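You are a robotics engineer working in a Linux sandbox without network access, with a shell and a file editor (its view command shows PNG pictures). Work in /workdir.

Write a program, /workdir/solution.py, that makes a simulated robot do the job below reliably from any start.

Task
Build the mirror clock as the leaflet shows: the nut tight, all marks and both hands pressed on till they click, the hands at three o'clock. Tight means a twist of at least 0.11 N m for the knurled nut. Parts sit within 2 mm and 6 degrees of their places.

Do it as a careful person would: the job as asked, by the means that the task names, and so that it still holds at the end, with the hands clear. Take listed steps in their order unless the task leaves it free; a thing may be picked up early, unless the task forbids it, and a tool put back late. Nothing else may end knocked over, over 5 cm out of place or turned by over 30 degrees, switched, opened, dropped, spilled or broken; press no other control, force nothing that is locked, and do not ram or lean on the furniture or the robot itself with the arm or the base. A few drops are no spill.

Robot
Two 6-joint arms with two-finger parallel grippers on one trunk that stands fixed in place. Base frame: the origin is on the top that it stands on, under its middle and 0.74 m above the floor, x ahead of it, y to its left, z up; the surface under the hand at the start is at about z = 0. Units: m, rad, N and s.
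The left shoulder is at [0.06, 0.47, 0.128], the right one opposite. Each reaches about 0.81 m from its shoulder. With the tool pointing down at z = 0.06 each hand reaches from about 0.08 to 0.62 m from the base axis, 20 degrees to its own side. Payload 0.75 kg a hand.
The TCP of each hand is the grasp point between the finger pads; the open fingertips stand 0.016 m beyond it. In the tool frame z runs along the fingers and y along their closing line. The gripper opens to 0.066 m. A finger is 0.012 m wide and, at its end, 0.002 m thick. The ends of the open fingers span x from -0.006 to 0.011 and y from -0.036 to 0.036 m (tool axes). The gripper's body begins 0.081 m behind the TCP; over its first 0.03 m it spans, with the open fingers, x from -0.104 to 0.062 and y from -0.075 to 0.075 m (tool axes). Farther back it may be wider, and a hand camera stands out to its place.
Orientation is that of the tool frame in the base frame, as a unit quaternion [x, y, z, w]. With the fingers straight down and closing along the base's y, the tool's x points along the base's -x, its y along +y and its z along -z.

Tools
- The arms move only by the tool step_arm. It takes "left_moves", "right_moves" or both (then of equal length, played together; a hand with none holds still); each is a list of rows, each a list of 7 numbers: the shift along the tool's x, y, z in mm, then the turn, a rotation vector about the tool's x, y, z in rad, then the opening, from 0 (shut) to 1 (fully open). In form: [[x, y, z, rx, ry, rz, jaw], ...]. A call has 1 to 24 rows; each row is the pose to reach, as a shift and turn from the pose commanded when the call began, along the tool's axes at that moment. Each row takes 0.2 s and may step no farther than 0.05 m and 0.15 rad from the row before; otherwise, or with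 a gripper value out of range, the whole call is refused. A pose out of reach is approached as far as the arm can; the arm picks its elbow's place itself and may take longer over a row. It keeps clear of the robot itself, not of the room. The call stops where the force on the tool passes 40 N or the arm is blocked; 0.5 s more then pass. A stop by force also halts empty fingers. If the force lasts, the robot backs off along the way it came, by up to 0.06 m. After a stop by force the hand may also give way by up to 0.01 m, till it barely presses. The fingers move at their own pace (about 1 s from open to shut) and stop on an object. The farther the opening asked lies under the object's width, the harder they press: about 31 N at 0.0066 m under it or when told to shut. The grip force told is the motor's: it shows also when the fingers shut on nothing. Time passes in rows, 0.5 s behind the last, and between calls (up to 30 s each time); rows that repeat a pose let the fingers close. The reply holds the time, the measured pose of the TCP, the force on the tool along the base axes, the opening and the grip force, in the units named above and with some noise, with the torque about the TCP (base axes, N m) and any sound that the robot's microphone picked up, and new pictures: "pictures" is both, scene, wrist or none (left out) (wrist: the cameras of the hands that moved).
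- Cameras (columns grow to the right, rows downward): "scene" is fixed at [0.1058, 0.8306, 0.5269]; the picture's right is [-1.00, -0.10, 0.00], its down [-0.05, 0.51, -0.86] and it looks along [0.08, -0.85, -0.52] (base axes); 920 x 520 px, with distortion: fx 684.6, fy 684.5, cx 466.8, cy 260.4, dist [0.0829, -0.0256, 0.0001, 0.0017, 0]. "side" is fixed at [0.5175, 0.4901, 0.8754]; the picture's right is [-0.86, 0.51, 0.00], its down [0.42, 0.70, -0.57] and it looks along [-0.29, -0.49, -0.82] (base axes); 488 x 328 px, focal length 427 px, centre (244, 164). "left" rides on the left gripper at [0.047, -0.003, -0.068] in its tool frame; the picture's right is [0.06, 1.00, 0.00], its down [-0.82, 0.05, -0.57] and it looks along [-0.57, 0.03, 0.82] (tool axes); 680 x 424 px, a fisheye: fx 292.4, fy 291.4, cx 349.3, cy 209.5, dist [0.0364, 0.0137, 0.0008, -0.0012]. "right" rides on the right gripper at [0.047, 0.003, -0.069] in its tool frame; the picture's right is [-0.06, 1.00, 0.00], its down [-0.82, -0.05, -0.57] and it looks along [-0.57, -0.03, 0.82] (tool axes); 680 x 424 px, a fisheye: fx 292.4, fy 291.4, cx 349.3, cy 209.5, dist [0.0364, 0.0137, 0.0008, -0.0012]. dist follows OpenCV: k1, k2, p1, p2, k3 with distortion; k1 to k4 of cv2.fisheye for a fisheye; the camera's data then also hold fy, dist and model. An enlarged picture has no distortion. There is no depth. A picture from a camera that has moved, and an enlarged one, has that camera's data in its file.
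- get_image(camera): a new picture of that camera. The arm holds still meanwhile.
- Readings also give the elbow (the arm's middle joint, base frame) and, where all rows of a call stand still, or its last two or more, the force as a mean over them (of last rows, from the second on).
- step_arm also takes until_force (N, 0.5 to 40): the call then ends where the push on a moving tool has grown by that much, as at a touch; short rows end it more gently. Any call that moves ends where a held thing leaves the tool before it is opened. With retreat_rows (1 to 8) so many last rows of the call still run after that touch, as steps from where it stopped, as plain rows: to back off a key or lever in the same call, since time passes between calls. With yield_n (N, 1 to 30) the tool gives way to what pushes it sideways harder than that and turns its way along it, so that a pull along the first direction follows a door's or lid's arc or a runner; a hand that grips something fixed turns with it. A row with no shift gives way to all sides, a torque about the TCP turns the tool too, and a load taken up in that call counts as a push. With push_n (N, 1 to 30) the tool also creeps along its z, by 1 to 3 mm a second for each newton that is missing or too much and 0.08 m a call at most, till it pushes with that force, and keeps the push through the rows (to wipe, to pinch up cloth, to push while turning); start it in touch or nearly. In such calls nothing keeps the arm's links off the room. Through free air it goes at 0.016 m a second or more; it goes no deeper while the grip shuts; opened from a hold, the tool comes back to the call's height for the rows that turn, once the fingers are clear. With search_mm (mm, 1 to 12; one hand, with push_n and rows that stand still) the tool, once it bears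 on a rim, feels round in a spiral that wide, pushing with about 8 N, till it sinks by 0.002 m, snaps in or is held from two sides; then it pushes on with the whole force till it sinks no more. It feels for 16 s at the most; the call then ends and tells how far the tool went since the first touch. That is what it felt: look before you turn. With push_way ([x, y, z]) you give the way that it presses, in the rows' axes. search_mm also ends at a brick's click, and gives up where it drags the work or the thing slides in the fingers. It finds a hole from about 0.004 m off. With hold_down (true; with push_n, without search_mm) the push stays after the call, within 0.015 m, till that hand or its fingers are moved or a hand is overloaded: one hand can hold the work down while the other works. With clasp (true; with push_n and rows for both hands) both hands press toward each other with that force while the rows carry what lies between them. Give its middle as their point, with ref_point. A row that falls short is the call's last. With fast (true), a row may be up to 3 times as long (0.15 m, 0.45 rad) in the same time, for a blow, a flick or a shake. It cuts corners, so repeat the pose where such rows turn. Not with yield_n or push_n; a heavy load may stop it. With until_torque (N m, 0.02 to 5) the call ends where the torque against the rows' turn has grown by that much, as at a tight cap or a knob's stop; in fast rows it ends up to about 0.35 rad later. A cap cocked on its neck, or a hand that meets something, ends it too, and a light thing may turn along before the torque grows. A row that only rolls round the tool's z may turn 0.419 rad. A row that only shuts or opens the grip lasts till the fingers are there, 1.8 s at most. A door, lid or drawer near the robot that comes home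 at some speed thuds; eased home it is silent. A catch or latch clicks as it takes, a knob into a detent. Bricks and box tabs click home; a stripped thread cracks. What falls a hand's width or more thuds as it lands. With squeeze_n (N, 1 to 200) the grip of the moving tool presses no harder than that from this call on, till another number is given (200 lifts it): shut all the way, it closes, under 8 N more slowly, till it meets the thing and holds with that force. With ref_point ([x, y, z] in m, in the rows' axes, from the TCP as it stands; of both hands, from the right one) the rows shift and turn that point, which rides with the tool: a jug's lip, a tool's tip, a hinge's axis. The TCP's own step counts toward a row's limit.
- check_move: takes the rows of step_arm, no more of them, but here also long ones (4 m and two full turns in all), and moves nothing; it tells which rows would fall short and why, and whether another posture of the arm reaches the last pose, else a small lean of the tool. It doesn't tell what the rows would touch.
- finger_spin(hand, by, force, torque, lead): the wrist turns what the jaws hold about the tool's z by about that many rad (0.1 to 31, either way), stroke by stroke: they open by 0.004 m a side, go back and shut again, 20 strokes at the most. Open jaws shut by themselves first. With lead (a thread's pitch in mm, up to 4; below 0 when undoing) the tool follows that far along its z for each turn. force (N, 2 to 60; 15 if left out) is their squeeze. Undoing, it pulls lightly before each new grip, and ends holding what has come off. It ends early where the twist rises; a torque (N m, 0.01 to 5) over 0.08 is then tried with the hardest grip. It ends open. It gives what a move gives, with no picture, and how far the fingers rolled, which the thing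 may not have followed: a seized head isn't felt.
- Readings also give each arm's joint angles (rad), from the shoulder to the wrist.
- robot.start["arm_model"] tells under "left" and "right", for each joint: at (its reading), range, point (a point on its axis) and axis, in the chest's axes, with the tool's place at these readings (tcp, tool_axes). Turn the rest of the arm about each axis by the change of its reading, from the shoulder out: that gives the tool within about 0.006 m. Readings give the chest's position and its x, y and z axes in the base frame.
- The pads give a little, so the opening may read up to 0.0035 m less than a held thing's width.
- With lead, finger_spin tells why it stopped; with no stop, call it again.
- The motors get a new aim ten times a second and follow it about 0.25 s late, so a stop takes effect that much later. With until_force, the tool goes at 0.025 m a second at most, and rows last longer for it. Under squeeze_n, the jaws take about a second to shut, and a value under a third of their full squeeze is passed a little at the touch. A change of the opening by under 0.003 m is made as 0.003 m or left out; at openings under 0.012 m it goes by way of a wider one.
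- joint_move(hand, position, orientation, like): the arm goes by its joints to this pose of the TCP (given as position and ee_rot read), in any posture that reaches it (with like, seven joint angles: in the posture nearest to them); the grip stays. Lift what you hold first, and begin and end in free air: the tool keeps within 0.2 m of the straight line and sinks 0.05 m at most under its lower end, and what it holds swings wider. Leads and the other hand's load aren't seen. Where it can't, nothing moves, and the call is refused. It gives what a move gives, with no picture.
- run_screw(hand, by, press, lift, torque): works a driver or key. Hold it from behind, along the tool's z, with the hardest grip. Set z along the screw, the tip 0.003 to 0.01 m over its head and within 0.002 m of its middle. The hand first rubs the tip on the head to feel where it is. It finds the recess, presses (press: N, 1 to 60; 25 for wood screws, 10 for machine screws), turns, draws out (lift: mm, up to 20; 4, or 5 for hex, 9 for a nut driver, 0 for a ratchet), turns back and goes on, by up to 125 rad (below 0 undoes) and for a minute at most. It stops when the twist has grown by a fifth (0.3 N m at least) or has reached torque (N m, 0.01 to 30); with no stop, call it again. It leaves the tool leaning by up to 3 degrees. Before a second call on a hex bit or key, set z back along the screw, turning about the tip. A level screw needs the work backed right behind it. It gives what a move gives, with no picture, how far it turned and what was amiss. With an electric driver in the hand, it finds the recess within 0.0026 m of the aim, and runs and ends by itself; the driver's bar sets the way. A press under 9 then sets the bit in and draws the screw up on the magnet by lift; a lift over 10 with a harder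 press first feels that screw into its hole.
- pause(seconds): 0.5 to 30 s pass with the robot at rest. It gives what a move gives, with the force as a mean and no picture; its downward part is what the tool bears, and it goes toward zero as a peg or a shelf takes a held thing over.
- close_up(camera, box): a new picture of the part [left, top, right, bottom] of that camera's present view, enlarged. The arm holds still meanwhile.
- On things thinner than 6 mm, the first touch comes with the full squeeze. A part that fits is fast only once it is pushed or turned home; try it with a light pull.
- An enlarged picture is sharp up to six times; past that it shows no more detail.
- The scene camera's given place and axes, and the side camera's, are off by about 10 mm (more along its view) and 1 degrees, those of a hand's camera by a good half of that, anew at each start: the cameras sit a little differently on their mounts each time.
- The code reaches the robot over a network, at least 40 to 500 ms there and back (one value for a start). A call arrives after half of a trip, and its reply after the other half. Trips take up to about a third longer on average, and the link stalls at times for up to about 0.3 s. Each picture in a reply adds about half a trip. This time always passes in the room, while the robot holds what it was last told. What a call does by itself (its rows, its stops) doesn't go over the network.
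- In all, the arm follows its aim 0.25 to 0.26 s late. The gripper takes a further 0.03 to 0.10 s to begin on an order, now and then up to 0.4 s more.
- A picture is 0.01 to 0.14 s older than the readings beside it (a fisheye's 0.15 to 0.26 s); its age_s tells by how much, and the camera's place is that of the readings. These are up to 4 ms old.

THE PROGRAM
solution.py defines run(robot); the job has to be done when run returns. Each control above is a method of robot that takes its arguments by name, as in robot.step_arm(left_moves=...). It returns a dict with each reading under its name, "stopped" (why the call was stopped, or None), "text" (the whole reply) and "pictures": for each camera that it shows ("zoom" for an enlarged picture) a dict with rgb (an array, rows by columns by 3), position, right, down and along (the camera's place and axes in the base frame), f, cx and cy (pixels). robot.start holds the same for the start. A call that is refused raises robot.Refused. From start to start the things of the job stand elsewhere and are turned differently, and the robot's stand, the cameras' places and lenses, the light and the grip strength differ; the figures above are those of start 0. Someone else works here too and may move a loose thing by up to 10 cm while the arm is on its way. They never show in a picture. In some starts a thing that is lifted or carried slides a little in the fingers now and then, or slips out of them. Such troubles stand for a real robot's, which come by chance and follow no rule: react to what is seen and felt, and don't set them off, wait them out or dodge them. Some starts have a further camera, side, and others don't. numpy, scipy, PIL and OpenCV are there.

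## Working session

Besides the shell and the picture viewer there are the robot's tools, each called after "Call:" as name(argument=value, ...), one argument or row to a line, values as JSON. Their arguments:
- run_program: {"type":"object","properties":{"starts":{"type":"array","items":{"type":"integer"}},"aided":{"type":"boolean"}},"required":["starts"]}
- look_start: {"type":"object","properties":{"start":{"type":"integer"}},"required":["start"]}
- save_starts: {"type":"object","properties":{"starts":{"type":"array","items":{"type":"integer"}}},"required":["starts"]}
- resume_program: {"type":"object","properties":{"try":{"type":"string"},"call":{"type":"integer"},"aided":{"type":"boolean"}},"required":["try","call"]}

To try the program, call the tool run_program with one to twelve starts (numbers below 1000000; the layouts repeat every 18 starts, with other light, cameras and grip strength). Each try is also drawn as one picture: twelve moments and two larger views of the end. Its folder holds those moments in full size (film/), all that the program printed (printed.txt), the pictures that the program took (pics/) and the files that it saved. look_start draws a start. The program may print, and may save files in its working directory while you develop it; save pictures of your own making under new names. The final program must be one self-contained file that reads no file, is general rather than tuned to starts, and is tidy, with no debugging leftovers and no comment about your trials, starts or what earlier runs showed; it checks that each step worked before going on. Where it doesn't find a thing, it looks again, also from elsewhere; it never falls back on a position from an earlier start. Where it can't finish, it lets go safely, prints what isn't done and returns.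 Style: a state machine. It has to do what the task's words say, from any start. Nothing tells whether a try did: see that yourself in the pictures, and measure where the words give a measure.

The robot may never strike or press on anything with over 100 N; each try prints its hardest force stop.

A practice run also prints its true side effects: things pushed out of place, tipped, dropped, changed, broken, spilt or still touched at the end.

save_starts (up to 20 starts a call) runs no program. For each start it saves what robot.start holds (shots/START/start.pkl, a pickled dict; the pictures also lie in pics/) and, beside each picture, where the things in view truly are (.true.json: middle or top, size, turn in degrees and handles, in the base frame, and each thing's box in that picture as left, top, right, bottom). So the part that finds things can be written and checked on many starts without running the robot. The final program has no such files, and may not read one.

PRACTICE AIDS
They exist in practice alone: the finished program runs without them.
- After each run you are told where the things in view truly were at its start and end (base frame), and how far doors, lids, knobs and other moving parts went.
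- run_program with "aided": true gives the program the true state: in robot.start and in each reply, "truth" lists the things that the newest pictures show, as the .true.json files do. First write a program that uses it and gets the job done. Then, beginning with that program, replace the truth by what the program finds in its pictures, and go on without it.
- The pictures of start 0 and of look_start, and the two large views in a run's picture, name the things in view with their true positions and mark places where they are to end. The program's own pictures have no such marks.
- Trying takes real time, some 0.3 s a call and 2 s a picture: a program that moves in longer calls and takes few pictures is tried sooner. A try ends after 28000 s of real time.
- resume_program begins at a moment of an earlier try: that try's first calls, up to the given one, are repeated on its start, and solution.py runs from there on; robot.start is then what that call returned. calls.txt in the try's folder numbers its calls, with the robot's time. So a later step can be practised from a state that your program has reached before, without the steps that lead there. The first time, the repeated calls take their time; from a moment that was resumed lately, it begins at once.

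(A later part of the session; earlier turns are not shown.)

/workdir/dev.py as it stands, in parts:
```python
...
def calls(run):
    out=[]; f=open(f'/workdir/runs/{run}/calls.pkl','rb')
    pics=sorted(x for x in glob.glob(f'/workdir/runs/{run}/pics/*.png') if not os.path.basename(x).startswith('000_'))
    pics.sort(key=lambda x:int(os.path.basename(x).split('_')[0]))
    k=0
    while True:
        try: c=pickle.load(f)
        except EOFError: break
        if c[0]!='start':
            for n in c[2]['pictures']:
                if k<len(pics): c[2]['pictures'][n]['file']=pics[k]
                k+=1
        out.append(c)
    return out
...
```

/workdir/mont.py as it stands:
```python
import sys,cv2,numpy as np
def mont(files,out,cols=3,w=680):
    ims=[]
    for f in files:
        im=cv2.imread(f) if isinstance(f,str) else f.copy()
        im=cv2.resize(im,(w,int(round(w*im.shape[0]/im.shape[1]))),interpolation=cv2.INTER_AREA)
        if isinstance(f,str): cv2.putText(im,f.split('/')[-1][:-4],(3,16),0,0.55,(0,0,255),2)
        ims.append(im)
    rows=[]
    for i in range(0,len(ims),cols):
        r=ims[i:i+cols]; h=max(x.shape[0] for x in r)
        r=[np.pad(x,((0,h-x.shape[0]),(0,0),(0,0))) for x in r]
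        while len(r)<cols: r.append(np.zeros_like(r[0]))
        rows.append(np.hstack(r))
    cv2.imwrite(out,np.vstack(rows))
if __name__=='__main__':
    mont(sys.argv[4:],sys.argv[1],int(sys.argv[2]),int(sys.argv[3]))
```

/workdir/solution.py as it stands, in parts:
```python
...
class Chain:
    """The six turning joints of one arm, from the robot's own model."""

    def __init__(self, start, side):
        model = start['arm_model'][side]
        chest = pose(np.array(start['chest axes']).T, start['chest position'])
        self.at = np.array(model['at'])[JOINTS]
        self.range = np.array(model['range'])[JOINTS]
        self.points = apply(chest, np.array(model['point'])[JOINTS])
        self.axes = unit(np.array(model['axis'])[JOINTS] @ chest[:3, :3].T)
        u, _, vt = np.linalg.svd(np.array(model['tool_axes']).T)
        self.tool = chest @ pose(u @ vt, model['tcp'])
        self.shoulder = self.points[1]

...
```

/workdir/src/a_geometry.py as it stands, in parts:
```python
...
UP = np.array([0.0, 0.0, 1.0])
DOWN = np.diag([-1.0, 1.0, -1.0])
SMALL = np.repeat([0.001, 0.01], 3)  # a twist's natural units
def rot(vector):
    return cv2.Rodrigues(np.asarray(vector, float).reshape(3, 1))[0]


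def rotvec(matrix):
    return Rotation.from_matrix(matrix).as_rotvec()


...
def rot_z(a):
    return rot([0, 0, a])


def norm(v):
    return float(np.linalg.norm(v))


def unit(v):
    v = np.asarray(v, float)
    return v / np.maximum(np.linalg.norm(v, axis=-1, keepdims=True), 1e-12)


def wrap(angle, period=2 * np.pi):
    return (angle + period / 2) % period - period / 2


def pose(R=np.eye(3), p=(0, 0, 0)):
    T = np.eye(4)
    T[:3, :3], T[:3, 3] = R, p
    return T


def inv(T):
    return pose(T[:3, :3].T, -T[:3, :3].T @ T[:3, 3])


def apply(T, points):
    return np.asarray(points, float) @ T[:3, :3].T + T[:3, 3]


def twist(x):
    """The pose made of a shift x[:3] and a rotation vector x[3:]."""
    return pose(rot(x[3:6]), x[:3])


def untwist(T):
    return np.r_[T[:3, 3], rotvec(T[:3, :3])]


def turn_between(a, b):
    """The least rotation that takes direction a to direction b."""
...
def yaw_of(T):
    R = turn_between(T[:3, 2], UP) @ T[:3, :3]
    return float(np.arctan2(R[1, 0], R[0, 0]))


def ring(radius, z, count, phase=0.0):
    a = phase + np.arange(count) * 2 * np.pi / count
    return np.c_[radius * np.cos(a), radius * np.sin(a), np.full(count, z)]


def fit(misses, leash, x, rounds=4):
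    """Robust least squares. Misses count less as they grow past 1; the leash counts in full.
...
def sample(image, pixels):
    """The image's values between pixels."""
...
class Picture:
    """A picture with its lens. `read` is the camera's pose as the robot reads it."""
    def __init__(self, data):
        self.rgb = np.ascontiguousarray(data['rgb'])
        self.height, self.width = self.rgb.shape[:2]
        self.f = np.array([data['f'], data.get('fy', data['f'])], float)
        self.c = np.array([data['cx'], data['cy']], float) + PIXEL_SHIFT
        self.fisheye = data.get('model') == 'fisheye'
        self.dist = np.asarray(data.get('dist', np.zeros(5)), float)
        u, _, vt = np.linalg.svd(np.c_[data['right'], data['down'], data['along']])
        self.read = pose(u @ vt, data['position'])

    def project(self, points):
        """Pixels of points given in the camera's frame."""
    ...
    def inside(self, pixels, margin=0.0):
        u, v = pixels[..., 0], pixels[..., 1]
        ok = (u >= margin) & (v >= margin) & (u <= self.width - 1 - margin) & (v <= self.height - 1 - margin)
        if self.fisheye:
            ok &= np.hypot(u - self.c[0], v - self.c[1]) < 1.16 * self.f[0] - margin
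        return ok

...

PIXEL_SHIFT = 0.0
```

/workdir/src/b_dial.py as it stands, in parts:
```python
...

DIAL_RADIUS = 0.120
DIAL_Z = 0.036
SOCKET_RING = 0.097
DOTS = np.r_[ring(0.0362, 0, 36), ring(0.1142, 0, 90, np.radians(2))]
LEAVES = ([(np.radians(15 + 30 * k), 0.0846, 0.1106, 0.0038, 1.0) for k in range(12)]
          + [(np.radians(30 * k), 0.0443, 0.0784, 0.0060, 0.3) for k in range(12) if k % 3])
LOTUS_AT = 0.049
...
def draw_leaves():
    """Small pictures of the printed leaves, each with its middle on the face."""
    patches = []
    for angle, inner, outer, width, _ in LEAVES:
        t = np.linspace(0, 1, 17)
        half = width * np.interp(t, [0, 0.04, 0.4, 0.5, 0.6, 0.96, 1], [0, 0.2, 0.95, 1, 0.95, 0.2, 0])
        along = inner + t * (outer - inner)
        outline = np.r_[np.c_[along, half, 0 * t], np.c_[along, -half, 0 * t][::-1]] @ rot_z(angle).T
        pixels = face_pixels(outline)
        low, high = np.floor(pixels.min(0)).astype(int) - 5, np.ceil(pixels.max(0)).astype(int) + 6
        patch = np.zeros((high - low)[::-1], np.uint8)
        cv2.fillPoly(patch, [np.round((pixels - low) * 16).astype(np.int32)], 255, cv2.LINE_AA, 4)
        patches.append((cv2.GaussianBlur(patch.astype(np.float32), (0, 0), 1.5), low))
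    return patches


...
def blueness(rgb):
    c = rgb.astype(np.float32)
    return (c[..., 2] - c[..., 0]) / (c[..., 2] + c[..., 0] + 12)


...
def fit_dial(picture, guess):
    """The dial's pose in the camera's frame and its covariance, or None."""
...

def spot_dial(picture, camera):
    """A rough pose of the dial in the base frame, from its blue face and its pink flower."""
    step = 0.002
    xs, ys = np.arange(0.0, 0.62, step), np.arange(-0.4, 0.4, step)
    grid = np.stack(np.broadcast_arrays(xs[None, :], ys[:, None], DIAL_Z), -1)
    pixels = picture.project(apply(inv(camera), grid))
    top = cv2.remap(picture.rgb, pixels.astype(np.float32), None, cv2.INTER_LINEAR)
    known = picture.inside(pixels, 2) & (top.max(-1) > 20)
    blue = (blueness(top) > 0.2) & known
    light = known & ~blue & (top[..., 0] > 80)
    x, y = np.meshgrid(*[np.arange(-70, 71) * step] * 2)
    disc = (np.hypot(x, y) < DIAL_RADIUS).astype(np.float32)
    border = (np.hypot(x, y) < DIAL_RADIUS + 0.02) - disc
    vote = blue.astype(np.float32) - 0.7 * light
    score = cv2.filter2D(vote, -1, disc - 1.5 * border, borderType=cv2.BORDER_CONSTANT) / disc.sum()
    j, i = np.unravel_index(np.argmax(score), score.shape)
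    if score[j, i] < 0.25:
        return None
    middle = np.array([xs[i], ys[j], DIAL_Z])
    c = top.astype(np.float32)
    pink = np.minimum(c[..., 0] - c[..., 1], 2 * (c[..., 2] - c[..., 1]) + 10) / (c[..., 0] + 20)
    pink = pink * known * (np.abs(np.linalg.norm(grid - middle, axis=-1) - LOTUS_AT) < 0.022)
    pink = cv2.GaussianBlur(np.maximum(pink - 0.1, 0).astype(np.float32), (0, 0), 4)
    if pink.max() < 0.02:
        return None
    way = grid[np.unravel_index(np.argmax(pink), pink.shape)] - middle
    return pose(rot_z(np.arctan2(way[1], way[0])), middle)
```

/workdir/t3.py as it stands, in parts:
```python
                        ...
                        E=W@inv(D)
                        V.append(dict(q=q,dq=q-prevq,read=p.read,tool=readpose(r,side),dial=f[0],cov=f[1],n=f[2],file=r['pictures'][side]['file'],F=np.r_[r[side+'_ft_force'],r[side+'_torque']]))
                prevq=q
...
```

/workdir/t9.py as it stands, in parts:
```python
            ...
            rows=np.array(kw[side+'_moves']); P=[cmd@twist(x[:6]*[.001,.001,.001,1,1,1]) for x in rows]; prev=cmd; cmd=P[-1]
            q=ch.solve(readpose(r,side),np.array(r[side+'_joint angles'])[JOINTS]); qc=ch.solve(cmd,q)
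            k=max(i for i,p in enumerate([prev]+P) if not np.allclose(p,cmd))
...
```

```bash
cd /workdir && python3 - <<'EOF'
import re
s=open('src/a_geometry.py').read()
s=s.replace(" + PIXEL_SHIFT","").replace("\n\nPIXEL_SHIFT = 0.0\n","")
open('src/a_geometry.py','w').write(s)
s=open('src/b_dial.py').read()
s=s.replace("DIAL_RADIUS = 0.120","DIAL_RADIUS = 0.1193").replace("SOCKET_RING = 0.097","SOCKET_RING = 0.0964")
s=s.replace("ring(0.0362, 0, 36), ring(0.1142,","ring(0.0360, 0, 36), ring(0.1135,")
s=s.replace("0.0846, 0.1106, 0.0038, 1.0)","0.0841, 0.1099, 0.0038)").replace("0.0443, 0.0784, 0.0060, 0.3)","0.0440, 0.0779, 0.0060)")
s=s.replace("for angle, inner, outer, width, _ in LEAVES","for angle, inner, outer, width in LEAVES")
open('src/b_dial.py','w').write(s)
EOF
cat > src/c_chain.py <<'EOF'


# ---------------------------------------------------------------- arm kinematics
# Hand frame: origin midway between the fingertips, z up along the fingers, y along their closing line,
# x away from the camera. Fingers that point straight down have no tilt in it.

JOINTS = [0, 1, 3, 4, 5, 6]
HAND = pose(DOWN, [0.003, 0, 0.016])


class Chain:
    """The six turning joints of one arm, from the robot's own model."""

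    def __init__(self, start, side):
        model = start['arm_model'][side]
        chest = pose(np.array(start['chest axes']).T, start['chest position'])
        self.at = np.array(model['at'])[JOINTS]
        self.range = np.array(model['range'])[JOINTS]
        self.points = apply(chest, np.array(model['point'])[JOINTS])
        self.axes = unit(np.array(model['axis'])[JOINTS] @ chest[:3, :3].T)
        u, _, vt = np.linalg.svd(np.array(model['tool_axes']).T)
        self.hand = chest @ pose(u @ vt, model['tcp']) @ HAND
        self.shoulder = self.points[1]
        self.screws = np.zeros((6, 4, 4))
        self.screws[:, :3, :3] = np.cross(np.eye(3), self.axes[:, None])
        self.screws[:, :3, 3] = np.cross(self.points, self.axes)

    def links(self, q):
        """How each link has moved from the model's posture; q may hold many postures."""
        angle = (np.asarray(q) - self.at)[..., None, None]
        moves = np.eye(4) + np.sin(angle) * self.screws + (1 - np.cos(angle)) * (self.screws @ self.screws)
        for k in range(1, 6):
            moves[..., k, :, :] = moves[..., k - 1, :, :] @ moves[..., k, :, :]
        return moves

    def forward(self, q):
        return self.links(q)[..., 5, :, :] @ self.hand

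    def jacobian(self, q):
        moves = self.links(q)
        hand = moves[5] @ self.hand
        axes = np.einsum('kij,kj->ki', moves[:, :3, :3], self.axes)
        points = np.einsum('kij,kj->ki', moves[:, :3, :3], self.points) + moves[:, :3, 3]
        return hand, np.r_[np.cross(axes, hand[:3, 3] - points).T, axes.T]

    def bearing(self, point):
        return float(np.arctan2(point[1] - self.shoulder[1], point[0] - self.shoulder[0]))

    def span(self, point):
        return norm((np.asarray(point) - self.shoulder)[:2])

    def heading(self, hand):
        """The hand's yaw as counted from the direction in which the arm points."""
        return wrap(yaw_of(hand) - self.bearing(hand[:3, 3]))

    def solve(self, goal, q=None):
        """Joint angles that put the hand at the goal, or None."""
        if q is None:
            q = self.at.copy()
            q[0] += self.axes[0, 2] * wrap(self.bearing(goal[:3, 3]) - self.bearing(self.hand[:3, 3]))
            q[5] += self.axes[5, 2] * (self.heading(goal) - self.heading(self.hand))
        q = np.array(q, float)
        for _ in range(60):
            hand, J = self.jacobian(q)
            miss = np.r_[goal[:3, 3] - hand[:3, 3], rotvec(goal[:3, :3] @ hand[:3, :3].T)]
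            if np.abs(miss).max() < 1e-6:
                return q
            step = np.linalg.solve(J.T @ J + 1e-6 * np.eye(6), J.T @ miss)
            q += step * min(1.0, 0.4 / np.abs(step).max())
        return None

    def between(self, a, b, share):
        """The pose that far along an arc round the shoulder from pose a to pose b."""
        def parts(T):
            p = T[:3, 3]
            lean = rot_z(-yaw_of(T)) @ rotvec(turn_between(UP, T[:3, 2]))
            return np.r_[self.bearing(p), self.span(p), p[2], self.heading(T), lean]
        first, last = parts(a), parts(b)
        last[0] = first[0] + wrap(last[0] - first[0])
        bearing, span, z, heading, *lean = first + share * (last - first)
        return pose(rot_z(bearing + heading) @ rot(lean),
                    [self.shoulder[0] + span * np.cos(bearing), self.shoulder[1] + span * np.sin(bearing), z])
EOF
cat > src/d_calibration.py <<'EOF'


# ---------------------------------------------------------------- calibration

def finger_edges(width):
    """Points on the fingers' outlines in the hand frame, the outline's direction there, and a way into the finger."""
    points, along, inward = [], [], []
    for side in (-1, 1):
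        y = side * (width / 2 + 0.0005)
        for first, last, count, into in (
                ([-0.0046, y, 0], [0.0042, y, 0], 6, [0, side, 0]),
                ([0.0057, y, 0.003], [0.0103, y, 0.030], 12, [0, side, 0]),
                ([-0.0065, y + side * 0.0015, 0.004], [-0.0105, y + side * 0.0081, 0.022], 12, [1, 0, 0])):
            points.append(np.linspace(first, last, count))
            along.append(np.tile(unit(np.subtract(last, first)), (count, 1)))
            inward.append(np.tile(into, (count, 1)))
    return np.concatenate(points), np.concatenate(along), np.concatenate(inward)


def outline_pixels(picture, frame, points, along, inward):
    """Pixels of outline points and the outward normals there, for a frame given in the camera's."""
    pixels = picture.project(apply(frame, points))
    normals = unit(picture.project(apply(frame, points + 1e-4 * along)) - pixels)[:, ::-1] * [1, -1]
    into = picture.project(apply(frame, points + 1e-3 * inward)) - pixels
    return pixels, -normals * np.sign((normals * into).sum(1))[:, None]


def fit_mount(picture, nominal, width):
    """The camera's true pose in the hand frame, from the dark fingers in its picture, and its covariance; or None."""
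    light = cv2.GaussianBlur(np.log(picture.rgb.max(2).astype(np.float32) + 10), (0, 0), 0.8)
    points, along, inward = finger_edges(width)
    _, normals = outline_pixels(picture, inv(nominal), points, along, inward)
    steps = np.arange(-0.018, 0.0181, 0.001)
    shifts = np.stack(np.meshgrid(steps, steps[6:-6], steps[::2]), -1).reshape(-1, 3)
    pixels = picture.project(apply(inv(nominal), points - shifts[:, None]))
    contrast = np.clip(sample(light, pixels + 3 * normals) - sample(light, pixels - 3 * normals), -1, 0.7).mean(1)
    x = np.r_[nominal[:3, :3].T @ shifts[contrast.argmax()], 0, 0, 0] / SMALL
    across = np.arange(-6, 6.01, 0.25)
    for _ in range(5):
        pixels, normals = outline_pixels(picture, inv(nominal @ twist(x * SMALL)), points, along, inward)
        profile = np.exp(0.7 * sample(light, pixels[:, None] + across[:, None] * normals[:, None]))
        seen = pixels + across[np.gradient(profile, axis=1).argmax(1), None] * normals
        clear = profile[:, -1] > 1.35 * profile[:, 0]

        def misses(x):
            return ((picture.project(apply(inv(nominal @ twist(x * SMALL)), points)) - seen) * normals).sum(1)[clear] / 0.4
        x, miss, spread = fit(misses, lambda x: x / np.repeat([6, 0.7], 3), x, 2)
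    if (np.abs(miss) < 2).sum() < 32:
        return None
    return nominal @ twist(x * SMALL), (2 * spread + np.diag(np.repeat([0.3, 0.1], 3) ** 2)) * np.outer(SMALL, SMALL)


class Calibration:
    """Finds the dial's place, the joints' zero errors and the cameras' mounts from all views of the dial."""

    ERRORS = np.r_[[0.02] * 3, [0.05] * 3, 0.015]  # usual size of the zero errors and of the shoulder's sag per metre
    KEEP = 40

    def __init__(self, arms):
        self.arms = arms
        self.views = {arm: [] for arm in arms}
        self.x = np.zeros(4 + 13 * len(arms))
        self.rough = self.dial = None

    def begin(self, rough):
        self.rough = self.dial = rough

    def unpack(self, x):
        dial = self.rough @ pose(rot_z(0.01 * x[3]), 0.001 * x[:3])
        own = x[4:].reshape(-1, 13)
        return dial, [(y[:7] * self.ERRORS, arm.seen_mount @ twist(y[7:] * SMALL)) for arm, y in zip(self.arms, own)]

    def misses(self, x):
        dial, own = self.unpack(x)
        result = []
        for arm, (errors, mount) in zip(self.arms, own):
            if self.views[arm]:
                q, read, seen, weight = map(np.array, zip(*self.views[arm]))
                camera = arm.correction(q, errors) @ read @ inv(arm.nominal_mount()) @ mount
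                off = inv(dial) @ camera @ seen
                result.append(np.einsum('kij,kj->ki', weight, np.c_[off[:, :3, 3], rotvec(off[:, :3, :3])]).ravel())
        return np.concatenate(result)

    def leash(self, x):
        result = [x[:4] / [100, 100, 0.5, 30]]
        for arm, y in zip(self.arms, x[4:].reshape(-1, 13)):
            result += [y[:7], np.linalg.solve(np.linalg.cholesky(arm.mount_spread), y[7:] * SMALL)]
        return np.concatenate(result)

    def add(self, arm, picture, seen, spread):
        """Takes in a view of the dial: its pose in the camera's frame, with its covariance."""
        lever = np.eye(6)
        lever[:3, 3:] = np.cross(np.eye(3), inv(seen)[:3, 3])
        spread = 2 * spread + lever @ np.diag(np.repeat([0.0004, 0.0015], 3) ** 2) @ lever.T
        views = self.views[arm]
        views.append((arm.q, picture.read, seen, np.linalg.inv(np.linalg.cholesky(spread))))
        if len(views) > self.KEEP:
            del views[self.KEEP // 4]
        self.x = fit(self.misses, self.leash, self.x, 6)[0]
        self.dial, own = self.unpack(self.x)
        for arm, (errors, mount) in zip(self.arms, own):
            arm.errors, arm.mount = errors, mount
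EOF
cat > src/e_arm.py <<'EOF'


# ---------------------------------------------------------------- moving an arm

FULL_OPENING = 0.066
ROW_SHIFT, ROW_TURN = 0.045, 0.14


class Arm:
    """One arm. Poses are true poses of the hand frame, except `read` and `command`, which are in the robot's terms."""

    def __init__(self, robot, side):
        self.robot, self.side = robot, side
        self.sign = 1 if side == 'left' else -1
        self.chain = Chain(robot.start, side)
        self.errors = np.zeros(7)
        self.mounts_read = []
        self.take(robot.start)
        self.command, self.opening = self.read, self.width
        self.mount = self.seen_mount = self.nominal_mount()
        self.mount_spread = np.diag(np.repeat([0.006, 0.007], 3) ** 2)
        self.lag = np.zeros(6)

    def take(self, reply):
        def value(name):
            return np.array(reply[f'{self.side}_{name}'], float)
        self.read = pose(Rotation.from_quat(value('ee_rot')).as_matrix(), value('position')) @ HAND
        self.q = value('joint angles')[JOINTS]
        self.force, self.width = value('ft_force'), float(value('width'))
        self.stopped, self.text = reply.get('stopped'), reply.get('text', '')
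        self.picture = None
        if self.side in (reply.get('pictures') or {}):
            self.picture = Picture(reply['pictures'][self.side])
            if len(self.mounts_read) < 12:
                self.mounts_read.append(untwist(inv(self.read) @ self.picture.read))

    def nominal_mount(self):
        return twist(np.mean(self.mounts_read, 0))

    def joint_errors(self, q, errors):
        span = np.linalg.norm(self.chain.forward(q)[..., :2, 3] - self.chain.shoulder[:2], axis=-1)
        return errors[:6] + errors[6] * (span - 0.4)[..., None] * np.eye(6)[1]

    def correction(self, q, errors):
        """The move that takes a pose as read, in posture q, to the true pose."""
        return self.chain.forward(q + self.joint_errors(q, errors)) @ np.linalg.inv(self.chain.forward(q))

    @property
    def hand(self):
        return self.correction(self.q, self.errors) @ self.read

    def camera(self, picture):
        """The true pose of the camera for a picture just taken."""
        return self.correction(self.q, self.errors) @ picture.read @ inv(self.nominal_mount()) @ self.mount

    def posture(self, goal):
        """The joint readings at which the hand truly is at the goal, or None where it cannot be."""
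        q = self.chain.solve(goal)
        if q is None:
            return None
        q = q - self.joint_errors(q, self.errors)
        return q if (q > self.chain.range[:, 0] + 0.05).all() and (q < self.chain.range[:, 1] - 0.05).all() else None

    def rows(self, commands, openings):
        before = inv(self.command @ inv(HAND))
        return [[*map(float, untwist(before @ T @ inv(HAND)) * [1000, 1000, 1000, 1, 1, 1]), float(opening / FULL_OPENING)]
                for T, opening in zip(commands, openings)]

    def play(self, commands, opening=None, look=False, **options):
        """Sends poses, given in the robot's terms, as rows."""
        self.opening = self.opening if opening is None else opening
        for first in range(0, len(commands), 24):
            part = commands[first:first + 24]
            options[self.side + '_moves'] = self.rows(part, [self.opening] * len(part))
            if look and first + 24 >= len(commands):
                options['pictures'] = 'wrist'
            self.take(self.robot.step_arm(**options))
            self.command = part[-1]
            if self.stopped:
                break

    def way(self, first, last, shift=ROW_SHIFT):
        """Poses one row apart that lead from one command to another."""
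        count = 1
        while True:
            poses = [first] + [self.chain.between(first, last, (k + 1) / count) for k in range(count)]
            steps = np.array([untwist(HAND @ inv(a) @ b @ inv(HAND)) for a, b in zip(poses, poses[1:])])
            need = max(np.linalg.norm(steps[:, :3], axis=1).max() / shift, np.linalg.norm(steps[:, 3:], axis=1).max() / ROW_TURN)
            if need <= 1:
                return poses[1:]
            count = max(count + 1, int(count * need))
EOF
cat > t10.py <<'EOF'
from dev import *
import time
class R: pass
for s in [0,5,12,16]:
    C=calls(f'005_start{s}'); r=R(); r.start=pickle.load(open(f'shots/{s}/start.pkl','rb'))
    arms=[Arm(r,x) for x in('left','right')]; cal=Calibration(arms)
    for a in arms:
        t=time.time(); a.seen_mount,a.mount_spread=fit_mount(a.picture,a.nominal_mount(),a.width); a.mount=a.seen_mount
        print(a.side,(a.mount[:3,3]-a.nominal_mount()[:3,3])*1000,np.sqrt(np.diag(a.mount_spread))*1000,time.time()-t)
        D=spot_dial(a.picture,a.camera(a.picture))
        if D is not None: cal.begin(pose(p=D[:3,3]))
    for a in arms:
        n=0
        for name,kw,rep in C[1:]:
            if name=='step_arm' and a.side+'_moves' in kw and rep['pictures']:
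                d=rep['pictures'][a.side]; d['rgb']=cv2.imread(d['file'])[:,:,::-1]; a.take(rep); p=a.picture
                g=inv(a.camera(p))@cal.dial; f=fit_dial(p,g)
                if f is None: print('fail'); continue
                e=untwist(inv(a.camera(p))@cal.dial@inv(f[0]))
                t=time.time(); cal.add(a,p,f[0],f[1]); n+=1
                if n<6 or n%6==0: print(s,a.side,n,'pred err',(e*1000).round(1),'dial',(cal.dial[:3,3]*1000).round(1),round(yaw_of(cal.dial),3),(a.errors*1000).round(0),round(time.time()-t,2))
                if n>=18: break
EOF
python3 t10.py
```

```text
left [-3.5346 -5.2588  4.5522] [0.6668 0.5694 0.3373 5.6146 5.6662 1.609 ] 0.26467466354370117
right [ 2.9789 -2.2025 -2.6075] [0.5179 0.503  0.3226 5.2209 4.442  1.5032] 0.1583855152130127
fail
fail
fail
fail
0 left 1 pred err [-12.1 -10.1  -8.6  20.8  31.5  11. ] dial [308.1 -10.3  36. ] -0.003 [ -0.   0.   0. -37.  -4.   7.  -0.] 0.02
0 left 2 pred err [ 0.   2.7  3.3 -1.  -5.  -2. ] dial [312.  -6.  36.] 0.023 [  0.   3.   0. -37.   4.  31.   3.] 0.02
0 left 3 pred err [ 0.1  0.1  0.1 -0.6 -0.3  0.1] dial [312.1  -6.   36. ] 0.024 [  0.   3.   0. -37.   4.  32.   3.] 0.01
0 left 4 pred err [ 0.1 -0.  -0.   0.3 -0.6 -0.4] dial [312.1  -6.1  36. ] 0.023 [  0.   3.  -0. -36.   5.  31.   3.] 0.02
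fail
0 left 5 pred err [-1.2  0.3  0.   4.9  4.6  4.1] dial [310.9  -4.9  36. ] 0.016 [  0.   2.   1. -36.   9.  21.   5.] 0.04
0 left 6 pred err [-0.3  0.6 -0.5  8.8  4.9  4.1] dial [310.4  -5.4  36.1] 0.014 [  0.   5.  -3. -33.  13.  15.   7.] 0.03
0 left 12 pred err [ 0.4 -0.4  0.3 -1.8 -0.7  0.3] dial [309.8  -4.5  36.4] 0.008 [  0.   1.   0. -33.  12.   9.  -1.] 0.02
fail
0 left 18 pred err [ 0.1 -0.3  0.2 -2.2  0.7 -0.5] dial [310.5  -4.5  36.7] 0.01 [  0.   3.  -4. -34.  16.  12.  -0.] 0.02
0 right 1 pred err [ -4.1   5.6   0.8  35.9 -32.5   1.5] dial [302.3  -8.9  36.6] -0.007 [ 13.   8. -10. -25.  34.  49.   0.] 0.07
0 right 2 pred err [ 0.1 -6.8  5.4 21.6 11.2 15.9] dial [300.2  -9.8  36.6] -0.011 [ 18.   3.  -3. -28.  33.  60.   5.] 0.06
0 right 3 pred err [-1.3  2.6  1.   4.3 -0.4 -0. ] dial [300.3 -10.1  36.6] -0.011 [ 17.   3.  -3. -26.  33.  58.   6.] 0.09
0 right 4 pred err [ 2.1  0.6  0.8 -1.8 -5.  -2.9] dial [301.3  -9.7  36.6] -0.009 [ 16.   7. -10. -28.  36.  55.   2.] 0.04
0 right 5 pred err [ 0.1  2.1  0.8  4.2 -1.5 -1.5] dial [301.4  -9.9  36.5] -0.008 [ 11.   8. -12. -24.  38.  49.  -1.] 0.09
0 right 6 pred err [ 0.6 -0.3 -0.  -0.6 -0.6  0.1] dial [301.3  -9.9  36.5] -0.008 [ 11.   9. -13. -24.  39.  49.  -3.] 0.09
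0 right 12 pred err [ 1.3 -0.9 -0.1  0.1 -1.6 -1.7] dial [303.   -9.7  36.4] -0.003 [  8.   7.  -9. -24.  34.  40. -11.] 0.05
0 right 18 pred err [ 0.5  0.1  0.4 -0.4 -0.6 -0.9] dial [303.1  -9.8  36.3] -0.003 [  7.   7.  -8. -24.  33.  39.  -5.] 0.03
left [-4.5934 -2.2231 13.5075] [0.7151 0.6272 0.3512 5.8515 5.7861 1.6892] 0.2562391757965088
right [-4.1037  2.1796  1.417 ] [0.5923 0.5269 0.3324 5.1816 5.0411 1.5672] 0.2192988395690918
fail
fail
fail
fail
fail
fail
fail
fail
fail
fail
fail
fail
fail
fail
fail
fail
fail
fail
fail
fail
fail
fail
fail
fail
5 left 1 pred err [ -7.6  28.6  17.   55.7  27.9 -49.3] dial [297.6  33.1  36. ] -0.076 [-1. -0.  1. 35. 18. -7. -0.] 0.03
fail
5 left 2 pred err [  4.2   0.6   1.5 -15.9   7.5  -0.4] dial [297.3  33.9  36. ] -0.026 [-1. -1.  2. 48. 17. 44. -0.] 0.04
5 left 3 pred err [-1.9  2.2  0.2  1.3  5.   2.4] dial [297.2  35.8  36.1] -0.015 [-1. -2.  3. 51. 19. 53. -1.] 0.04
5 left 4 pred err [-0.   0.3 -0.3 -2.6  1.6  2.1] dial [297.7  34.6  36. ] -0.019 [-1.  2. -4. 51. 20. 49. -1.] 0.03
fail
fail
fail
5 left 5 pred err [-0.3  0.5  0.3  0.9  0.8  0.8] dial [297.8  34.7  36. ] -0.017 [-1.  2. -3. 51. 20. 51.  1.] 0.02
5 left 6 pred err [ 0.8 -0.7  0.3 -1.1 -3.5 -2.2] dial [297.8  34.5  36. ] -0.017 [-1.  2. -3. 51. 19. 52. -2.] 0.02
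fail
fail
fail
fail
fail
fail
fail
fail
fail
fail
fail
fail
fail
fail
fail
fail
fail
fail
fail
fail
fail
fail
fail
fail
fail
fail
fail
fail
fail
fail
fail
fail
fail
5 right 1 pred err [  4.   -3.7 -11.1 -54.1  39.   54.9] dial [301.5  36.7  36. ] -0.009 [ -9. -21.  -6.  39.  25.   5.  -1.] 0.04
left [ 5.6051 -0.2277 -6.9198] [0.481  0.4393 0.3213 4.5117 4.1824 1.4618] 0.18417668342590332
right [3.2722 0.8023 1.5432] [0.5183 0.493  0.326  4.8734 4.3265 1.522 ] 0.16719508171081543
12 left 1 pred err [-8.6  3.  -2.7 27.1 -4.4 71.3] dial [216.  -6.  36.] 0.007 [  0.   3.   4. -59.  -8. -21.  -0.] 0.03
12 left 2 pred err [-0.8  1.7  0.1 12.3  0.1  5.8] dial [219.4  -4.9  36. ] 0.027 [  1.   6.  -1. -57.  -1.  -6.   1.] 0.04
12 left 3 pred err [-0.8 -0.6 -0.7 -4.   1.7  5. ] dial [218.8  -5.9  36.1] 0.025 [  0.   7.  -3. -55.  -1. -11.  -8.] 0.03
12 left 4 pred err [ 0.8  0.9  1.2 -0.1  0.5  1. ] dial [217.2  -5.6  36.1] 0.018 [  0.   7.  -3. -54.   0. -18.  -1.] 0.02
12 left 5 pred err [-0.1  0.5  0.   1.6  1.5  1. ] dial [217.2  -5.5  36.1] 0.018 [  0.   6.  -2. -54.  -1. -18.  -1.] 0.02
12 left 6 pred err [ 0.8  0.9  0.5  5.1 -0.5 -0.4] dial [217.2  -5.8  36.1] 0.018 [  0.   5.   0. -54.  -3. -18.  -1.] 0.03
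12 left 12 pred err [ 0.5 -0.2 -0.1  0.2  0.3 -1. ] dial [217.   -6.6  36.2] 0.017 [  0.   6.  -2. -52.  -3. -19.   2.] 0.02
12 left 18 pred err [-0.8  0.1  0.4 -0.2  0.1 -1. ] dial [217.2  -6.7  36.3] 0.016 [  0.   7.  -3. -52.  -1. -20.  -1.] 0.03
fail
12 right 1 pred err [  6.4   7.3   9.2   2.9  -2.  -32.6] dial [208.2  -9.6  36.2] -0.003 [  5.  15. -15. -16.  16.   8.  -0.] 0.04
12 right 2 pred err [  1.1   1.4  -2.   -3.8 -15.2  -0.5] dial [205.8 -10.6  36.2] -0.008 [ 16.   6.  -9. -25.  16.  28. -11.] 0.07
12 right 3 pred err [ 0.8  0.1  0.2  1.9 -7.5 -4. ] dial [206.8 -10.2  36.3] -0.006 [ 13.   6.  -9. -26.  11.  23. -12.] 0.07
12 right 4 pred err [ 0.1 -0.   0.  -3.5  1.8 -1.9] dial [207.5 -10.   36.4] -0.005 [ 11.   7. -11. -25.  11.  18. -11.] 0.04
12 right 5 pred err [ 0.6  1.5  0.9  4.9 -2.2 -0.2] dial [207.8 -10.1  36.3] -0.004 [  9.   7. -11. -24.  11.  15.  -9.] 0.04
12 right 6 pred err [0.9 1.  0.6 3.7 2.3 1.8] dial [208.1 -10.   36.2] -0.003 [  7.   8. -11. -22.   9.  11. -10.] 0.06
12 right 12 pred err [ 0.5 -0.9 -0.1  0.3 -2.  -1. ] dial [207.6 -10.2  36.3] -0.004 [  8.   7. -11. -22.  10.  13.  -7.] 0.04
12 right 18 pred err [ 0.2  0.7 -0.   0.9  0.9 -0.8] dial [208.1 -10.5  36.3] -0.003 [  6.   6. -10. -22.  10.  11.  -8.] 0.05
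left [-1.4115  0.4668  9.0578] [0.6058 0.5705 0.3339 5.4455 4.9457 1.5765] 0.21593618392944336
right [ -2.0057  -4.6951 -12.1176] [0.5575 0.4556 0.3242 4.8483 5.123  1.4761] 0.18749165534973145
fail
fail
fail
fail
fail
fail
fail
fail
fail
fail
fail
16 left 1 pred err [-15.4 -11.7  -7.4  12.2  34.5  51.3] dial [272.1  -7.5  36. ] 0.012 [ -0.   8.   3. -48. -46.  11.   0.] 0.03
16 left 2 pred err [-0.2  0.3 -0.8  1.6  1.5  4. ] dial [272.3  -6.2  36.1] 0.02 [  0.   7.   3. -48. -41.  16.  -0.] 0.03
16 left 3 pred err [-0.2  0.3 -0.8 -2.5  2.4  2.4] dial [272.6  -7.1  36.1] 0.018 [ -0.   9.  -2. -49. -40.  14.   2.] 0.02
16 left 4 pred err [-0.6  0.3 -0.7 -1.7  2.8  2.3] dial [272.7  -7.4  36. ] 0.017 [ -0.  10.  -4. -49. -39.  13.   3.] 0.02
16 left 5 pred err [-0.6 -0.1 -0.5 -1.5  2.6  1.8] dial [272.8  -7.4  36. ] 0.016 [ -0.  11.  -4. -50. -38.  12.   3.] 0.02
16 left 6 pred err [ 0.2  1.  -0.5  1.9  0.3  1.4] dial [272.5  -6.7  36. ] 0.017 [ -0.   8.  -1. -49. -39.  13.   1.] 0.02
fail
16 left 12 pred err [ 0.1 -0.1  0.2 -0.2  0.  -0.8] dial [272.   -6.5  36.1] 0.015 [ -0.   5.   4. -49. -42.  12.   5.] 0.02
fail
fail
fail
fail
fail
fail
fail
fail
fail
fail
fail
fail
fail
fail
fail
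fail
fail
fail
fail
fail
fail
16 right 1 pred err [   4.6    9.9   15.4  -50.4   48.1 -116.8] dial [258.2 -12.   36.2] -0.015 [ 11.   9.  -4. -57.  22. -71.   0.] 0.05
16 right 2 pred err [-1.6 -0.5 -0.9 -2.3 20.5 13.9] dial [256.9 -12.6  36.2] -0.017 [ 12.  12.  -9. -55.  36. -62.  -0.] 0.08
16 right 3 pred err [ 0.8  1.4  1.2  6.   7.3 -2.5] dial [255.6 -13.1  36.1] -0.02 [ 10.  11.  -7. -49.  37. -61.  -0.] 0.06
16 right 4 pred err [-2.1 -0.2 -0.8  0.   1.6  2.1] dial [256.1 -13.4  36. ] -0.019 [  9.  11.  -7. -50.  36. -63.  -7.] 0.07
16 right 5 pred err [-1.   0.7  0.  -3.5  7.4  3. ] dial [257.7 -12.9  36. ] -0.016 [  6.  14. -12. -50.  36. -69.  -7.] 0.09
16 right 6 pred err [ 0.9 -0.4 -0.7 -2.4  0.1  0.6] dial [257.7 -13.1  36. ] -0.016 [  6.  13. -11. -50.  36. -69. -10.] 0.07
16 right 12 pred err [-0.9  0.1  0.4  1.  -2.6 -2.4] dial [258.2 -13.8  35.9] -0.014 [  4.  11.  -8. -50.  35. -73.  -4.] 0.06
16 right 18 pred err [ 0.3 -0.2 -0.2  0.1 -0.9 -0. ] dial [258.3 -14.5  36.1] -0.014 [  3.   9.  -7. -51.  36. -74.  -5.] 0.05
```

```bash
cd /workdir && python3 - <<'EOF'
s=open('src/b_dial.py').read()
i=s.index("def spot_dial")
s=s[:i]+'''def dial_stencil(step, scale, yaw):
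    """Plus where the dial's face is blue, minus in its sockets and round it."""
    x, y = np.meshgrid(*[np.arange(-55, 56) * step / scale] * 2)
    radius, angle = np.hypot(x, y), wrap(np.arctan2(y, x) - yaw, np.pi / 6)
    socket = np.hypot(radius * np.cos(angle) - SOCKET_RING, radius * np.sin(angle)) < 0.0115
    return np.select([socket, radius < DIAL_RADIUS, radius < DIAL_RADIUS + 0.02], [-3.0, 1.0, -1.0]).astype(np.float32)


def spot_dial(picture, camera):
    """A rough pose of the dial in the base frame, from its blue face, its sockets and its pink flower; or None."""
    step = 0.003
    xs, ys = np.arange(-0.05, 0.65, step), np.arange(-0.45, 0.45, step)
    grid = np.stack(np.broadcast_arrays(xs[None, :], ys[:, None], DIAL_Z), -1)
    pixels = picture.project(apply(inv(camera), grid))
    top = cv2.remap(picture.rgb, pixels.astype(np.float32), None, cv2.INTER_LINEAR)
    known = picture.inside(pixels, 2) & (top.max(-1) > 20)
    blue = (blueness(top) > 0.15) & known
    vote = blue.astype(np.float32) - 0.7 * (known & ~blue & (top[..., 0] > 1.15 * top[..., 2]))
    best = 0.2, None
    for scale in (0.88, 0.94, 1.0, 1.06, 1.12):
        for yaw in np.radians(np.arange(-15, 15, 3)):
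            stencil = dial_stencil(step, scale, yaw)
            score = cv2.filter2D(vote, -1, stencil / (stencil > 0).sum(), borderType=cv2.BORDER_CONSTANT)
            if score.max() > best[0]:
                best = score.max(), (grid[np.unravel_index(np.argmax(score), score.shape)], scale, yaw)
    if best[1] is None:
        return None
    middle, scale, yaw = best[1]
    middle = camera[:3, 3] + (middle - camera[:3, 3]) / scale
    flower = np.concatenate([ring(r, 0, 8) for r in (0.002, 0.005, 0.008)]) + [LOTUS_AT, 0, 0]
    dials = [pose(rot_z(yaw + k * np.pi / 6), middle) for k in range(12)]
    pixels = picture.project(np.array([apply(inv(camera) @ dial, flower) for dial in dials]))
    c = sample(picture.rgb.astype(np.float32), pixels)
    pink = np.minimum(c[..., 0] - c[..., 1], 2 * (c[..., 2] - c[..., 1]) + 10) / (c[..., 0] + 20)
    pink = (np.maximum(pink - 0.08, 0) * picture.inside(pixels)).mean(1)
    return dials[pink.argmax()] if pink.max() > max(0.012, 2 * np.sort(pink)[-2]) else None
'''
open('src/b_dial.py','w').write(s)
EOF
cat > t11.py <<'EOF'
from dev import *
import time
class R: pass
for s in range(18):
    r=R(); r.start=pickle.load(open(f'shots/{s}/start.pkl','rb')); out=[]
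    for side in ('left','right'):
        a=Arm(r,side); a.mount=fit_mount(a.picture,a.nominal_mount(),a.width)[0]; cam=a.camera(a.picture); t=time.time()
        D=spot_dial(a.picture,cam); t=time.time()-t
        f=None if D is None else fit_dial(a.picture,inv(cam)@D)
        out.append('none' if D is None else f"{(D[:3,3]*1000).round()} {np.degrees(yaw_of(D)):.0f} fit {None if f is None else (f[2],round(f[3],2))}")
    print(s,out,round(t,2))
for s in [0,5,12,16]:
    C=calls(f'005_start{s}'); r=R(); r.start=pickle.load(open(f'shots/{s}/start.pkl','rb'))
    for side in ('left','right'):
        a=Arm(r,side); a.mount=fit_mount(a.picture,a.nominal_mount(),a.width)[0]; o=''
        for name,kw,rep in C[1:]:
            if name=='step_arm' and a.side+'_moves' in kw and rep['pictures']:
                d=rep['pictures'][a.side]; d['rgb']=cv2.imread(d['file'])[:,:,::-1]; a.take(rep); p=a.picture; cam=a.camera(p)
                D=spot_dial(p,cam)
                o+='n' if D is None else 'Y' if abs(yaw_of(D))>0.25 else 'f' if fit_dial(p,inv(cam)@D) is None else '.'
        print(s,side,o)
EOF
python3 t11.py
```

```text
0 ['[296. -17.  54.] 0 fit (37, 0.06)', '[300.  -3.  51.] 3 fit (62, 0.08)'] 0.18
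1 ['[207.  -1.  19.] -3 fit None', '[208.  -9.  36.] -3 fit (62, 0.08)'] 0.17
2 ['[267.   2.  19.] -3 fit (38, 0.1)', '[244. -12.  36.] 0 fit (31, 0.09)'] 0.18
3 ['[253.  -9.  36.] 0 fit (45, 0.08)', '[234.  -8.  53.] 0 fit (38, 0.07)'] 0.18
4 ['[313. -57.  36.] 0 fit (59, 0.06)', '[319. -72.  19.] 0 fit (48, 0.08)'] 0.18
5 ['[310.  41.  18.] -6 fit (34, 0.05)', '[343.  34.  19.] -3 fit (50, 0.08)'] 0.19
6 ['[295. -60.  36.] 0 fit (64, 0.07)', '[316. -72.  19.] 0 fit (69, 0.09)'] 0.18
7 ['[265.  -1.  19.] 0 fit (58, 0.08)', '[253.   3.  36.] -3 fit (68, 0.08)'] 0.18
8 ['[301.  33.  36.] 0 fit (35, 0.06)', '[301.  63.  36.] 0 fit (53, 0.07)'] 0.18
9 ['[310.  33.  36.] 3 fit (30, 0.06)', '[298.  39.  36.] 3 fit (55, 0.06)'] 0.18
10 ['[247. -15.  36.] 0 fit (25, 0.05)', '[271.  -3.  36.] 0 fit (28, 0.05)'] 0.18
11 ['[ 308. -119.   19.] -3 fit (41, 0.06)', '[ 307. -105.   36.] 6 fit (26, 0.07)'] 0.18
12 ['[204. -18.  51.] 3 fit (31, 0.05)', '[202.  -3.  36.] 0 fit (41, 0.08)'] 0.17
13 ['[307. -51.  19.] -3 fit (36, 0.06)', '[316. -54.  36.] 0 fit (45, 0.06)'] 0.17
14 ['[313.  39.  36.] 3 fit (44, 0.06)', '[313.  27.  36.] 0 fit (44, 0.1)'] 0.18
15 ['[274. -17.  19.] 0 fit (46, 0.06)', '[256. -18.  36.] 3 fit (29, 0.07)'] 0.17
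16 ['[247.  -6.  36.] 0 fit (29, 0.06)', '[260.   7.  50.] -6 fit (67, 0.07)'] 0.18
17 ['[265. -15.  36.] 0 fit (36, 0.06)', '[259.  -6.  36.] -3 fit (30, 0.07)'] 0.18
0 left .n.f...nf.........f..nnn.....nnn..
0 right ......nnn.........................
5 left ...fffff..f.n............f...nYn..
5 right n.f..nnn.f.ff........fff....n.....
12 left .............nnn....n......n......
12 right ....n............................n
16 left f..f....n.........f........f.ffff.
16 right ...........................n....n.
```

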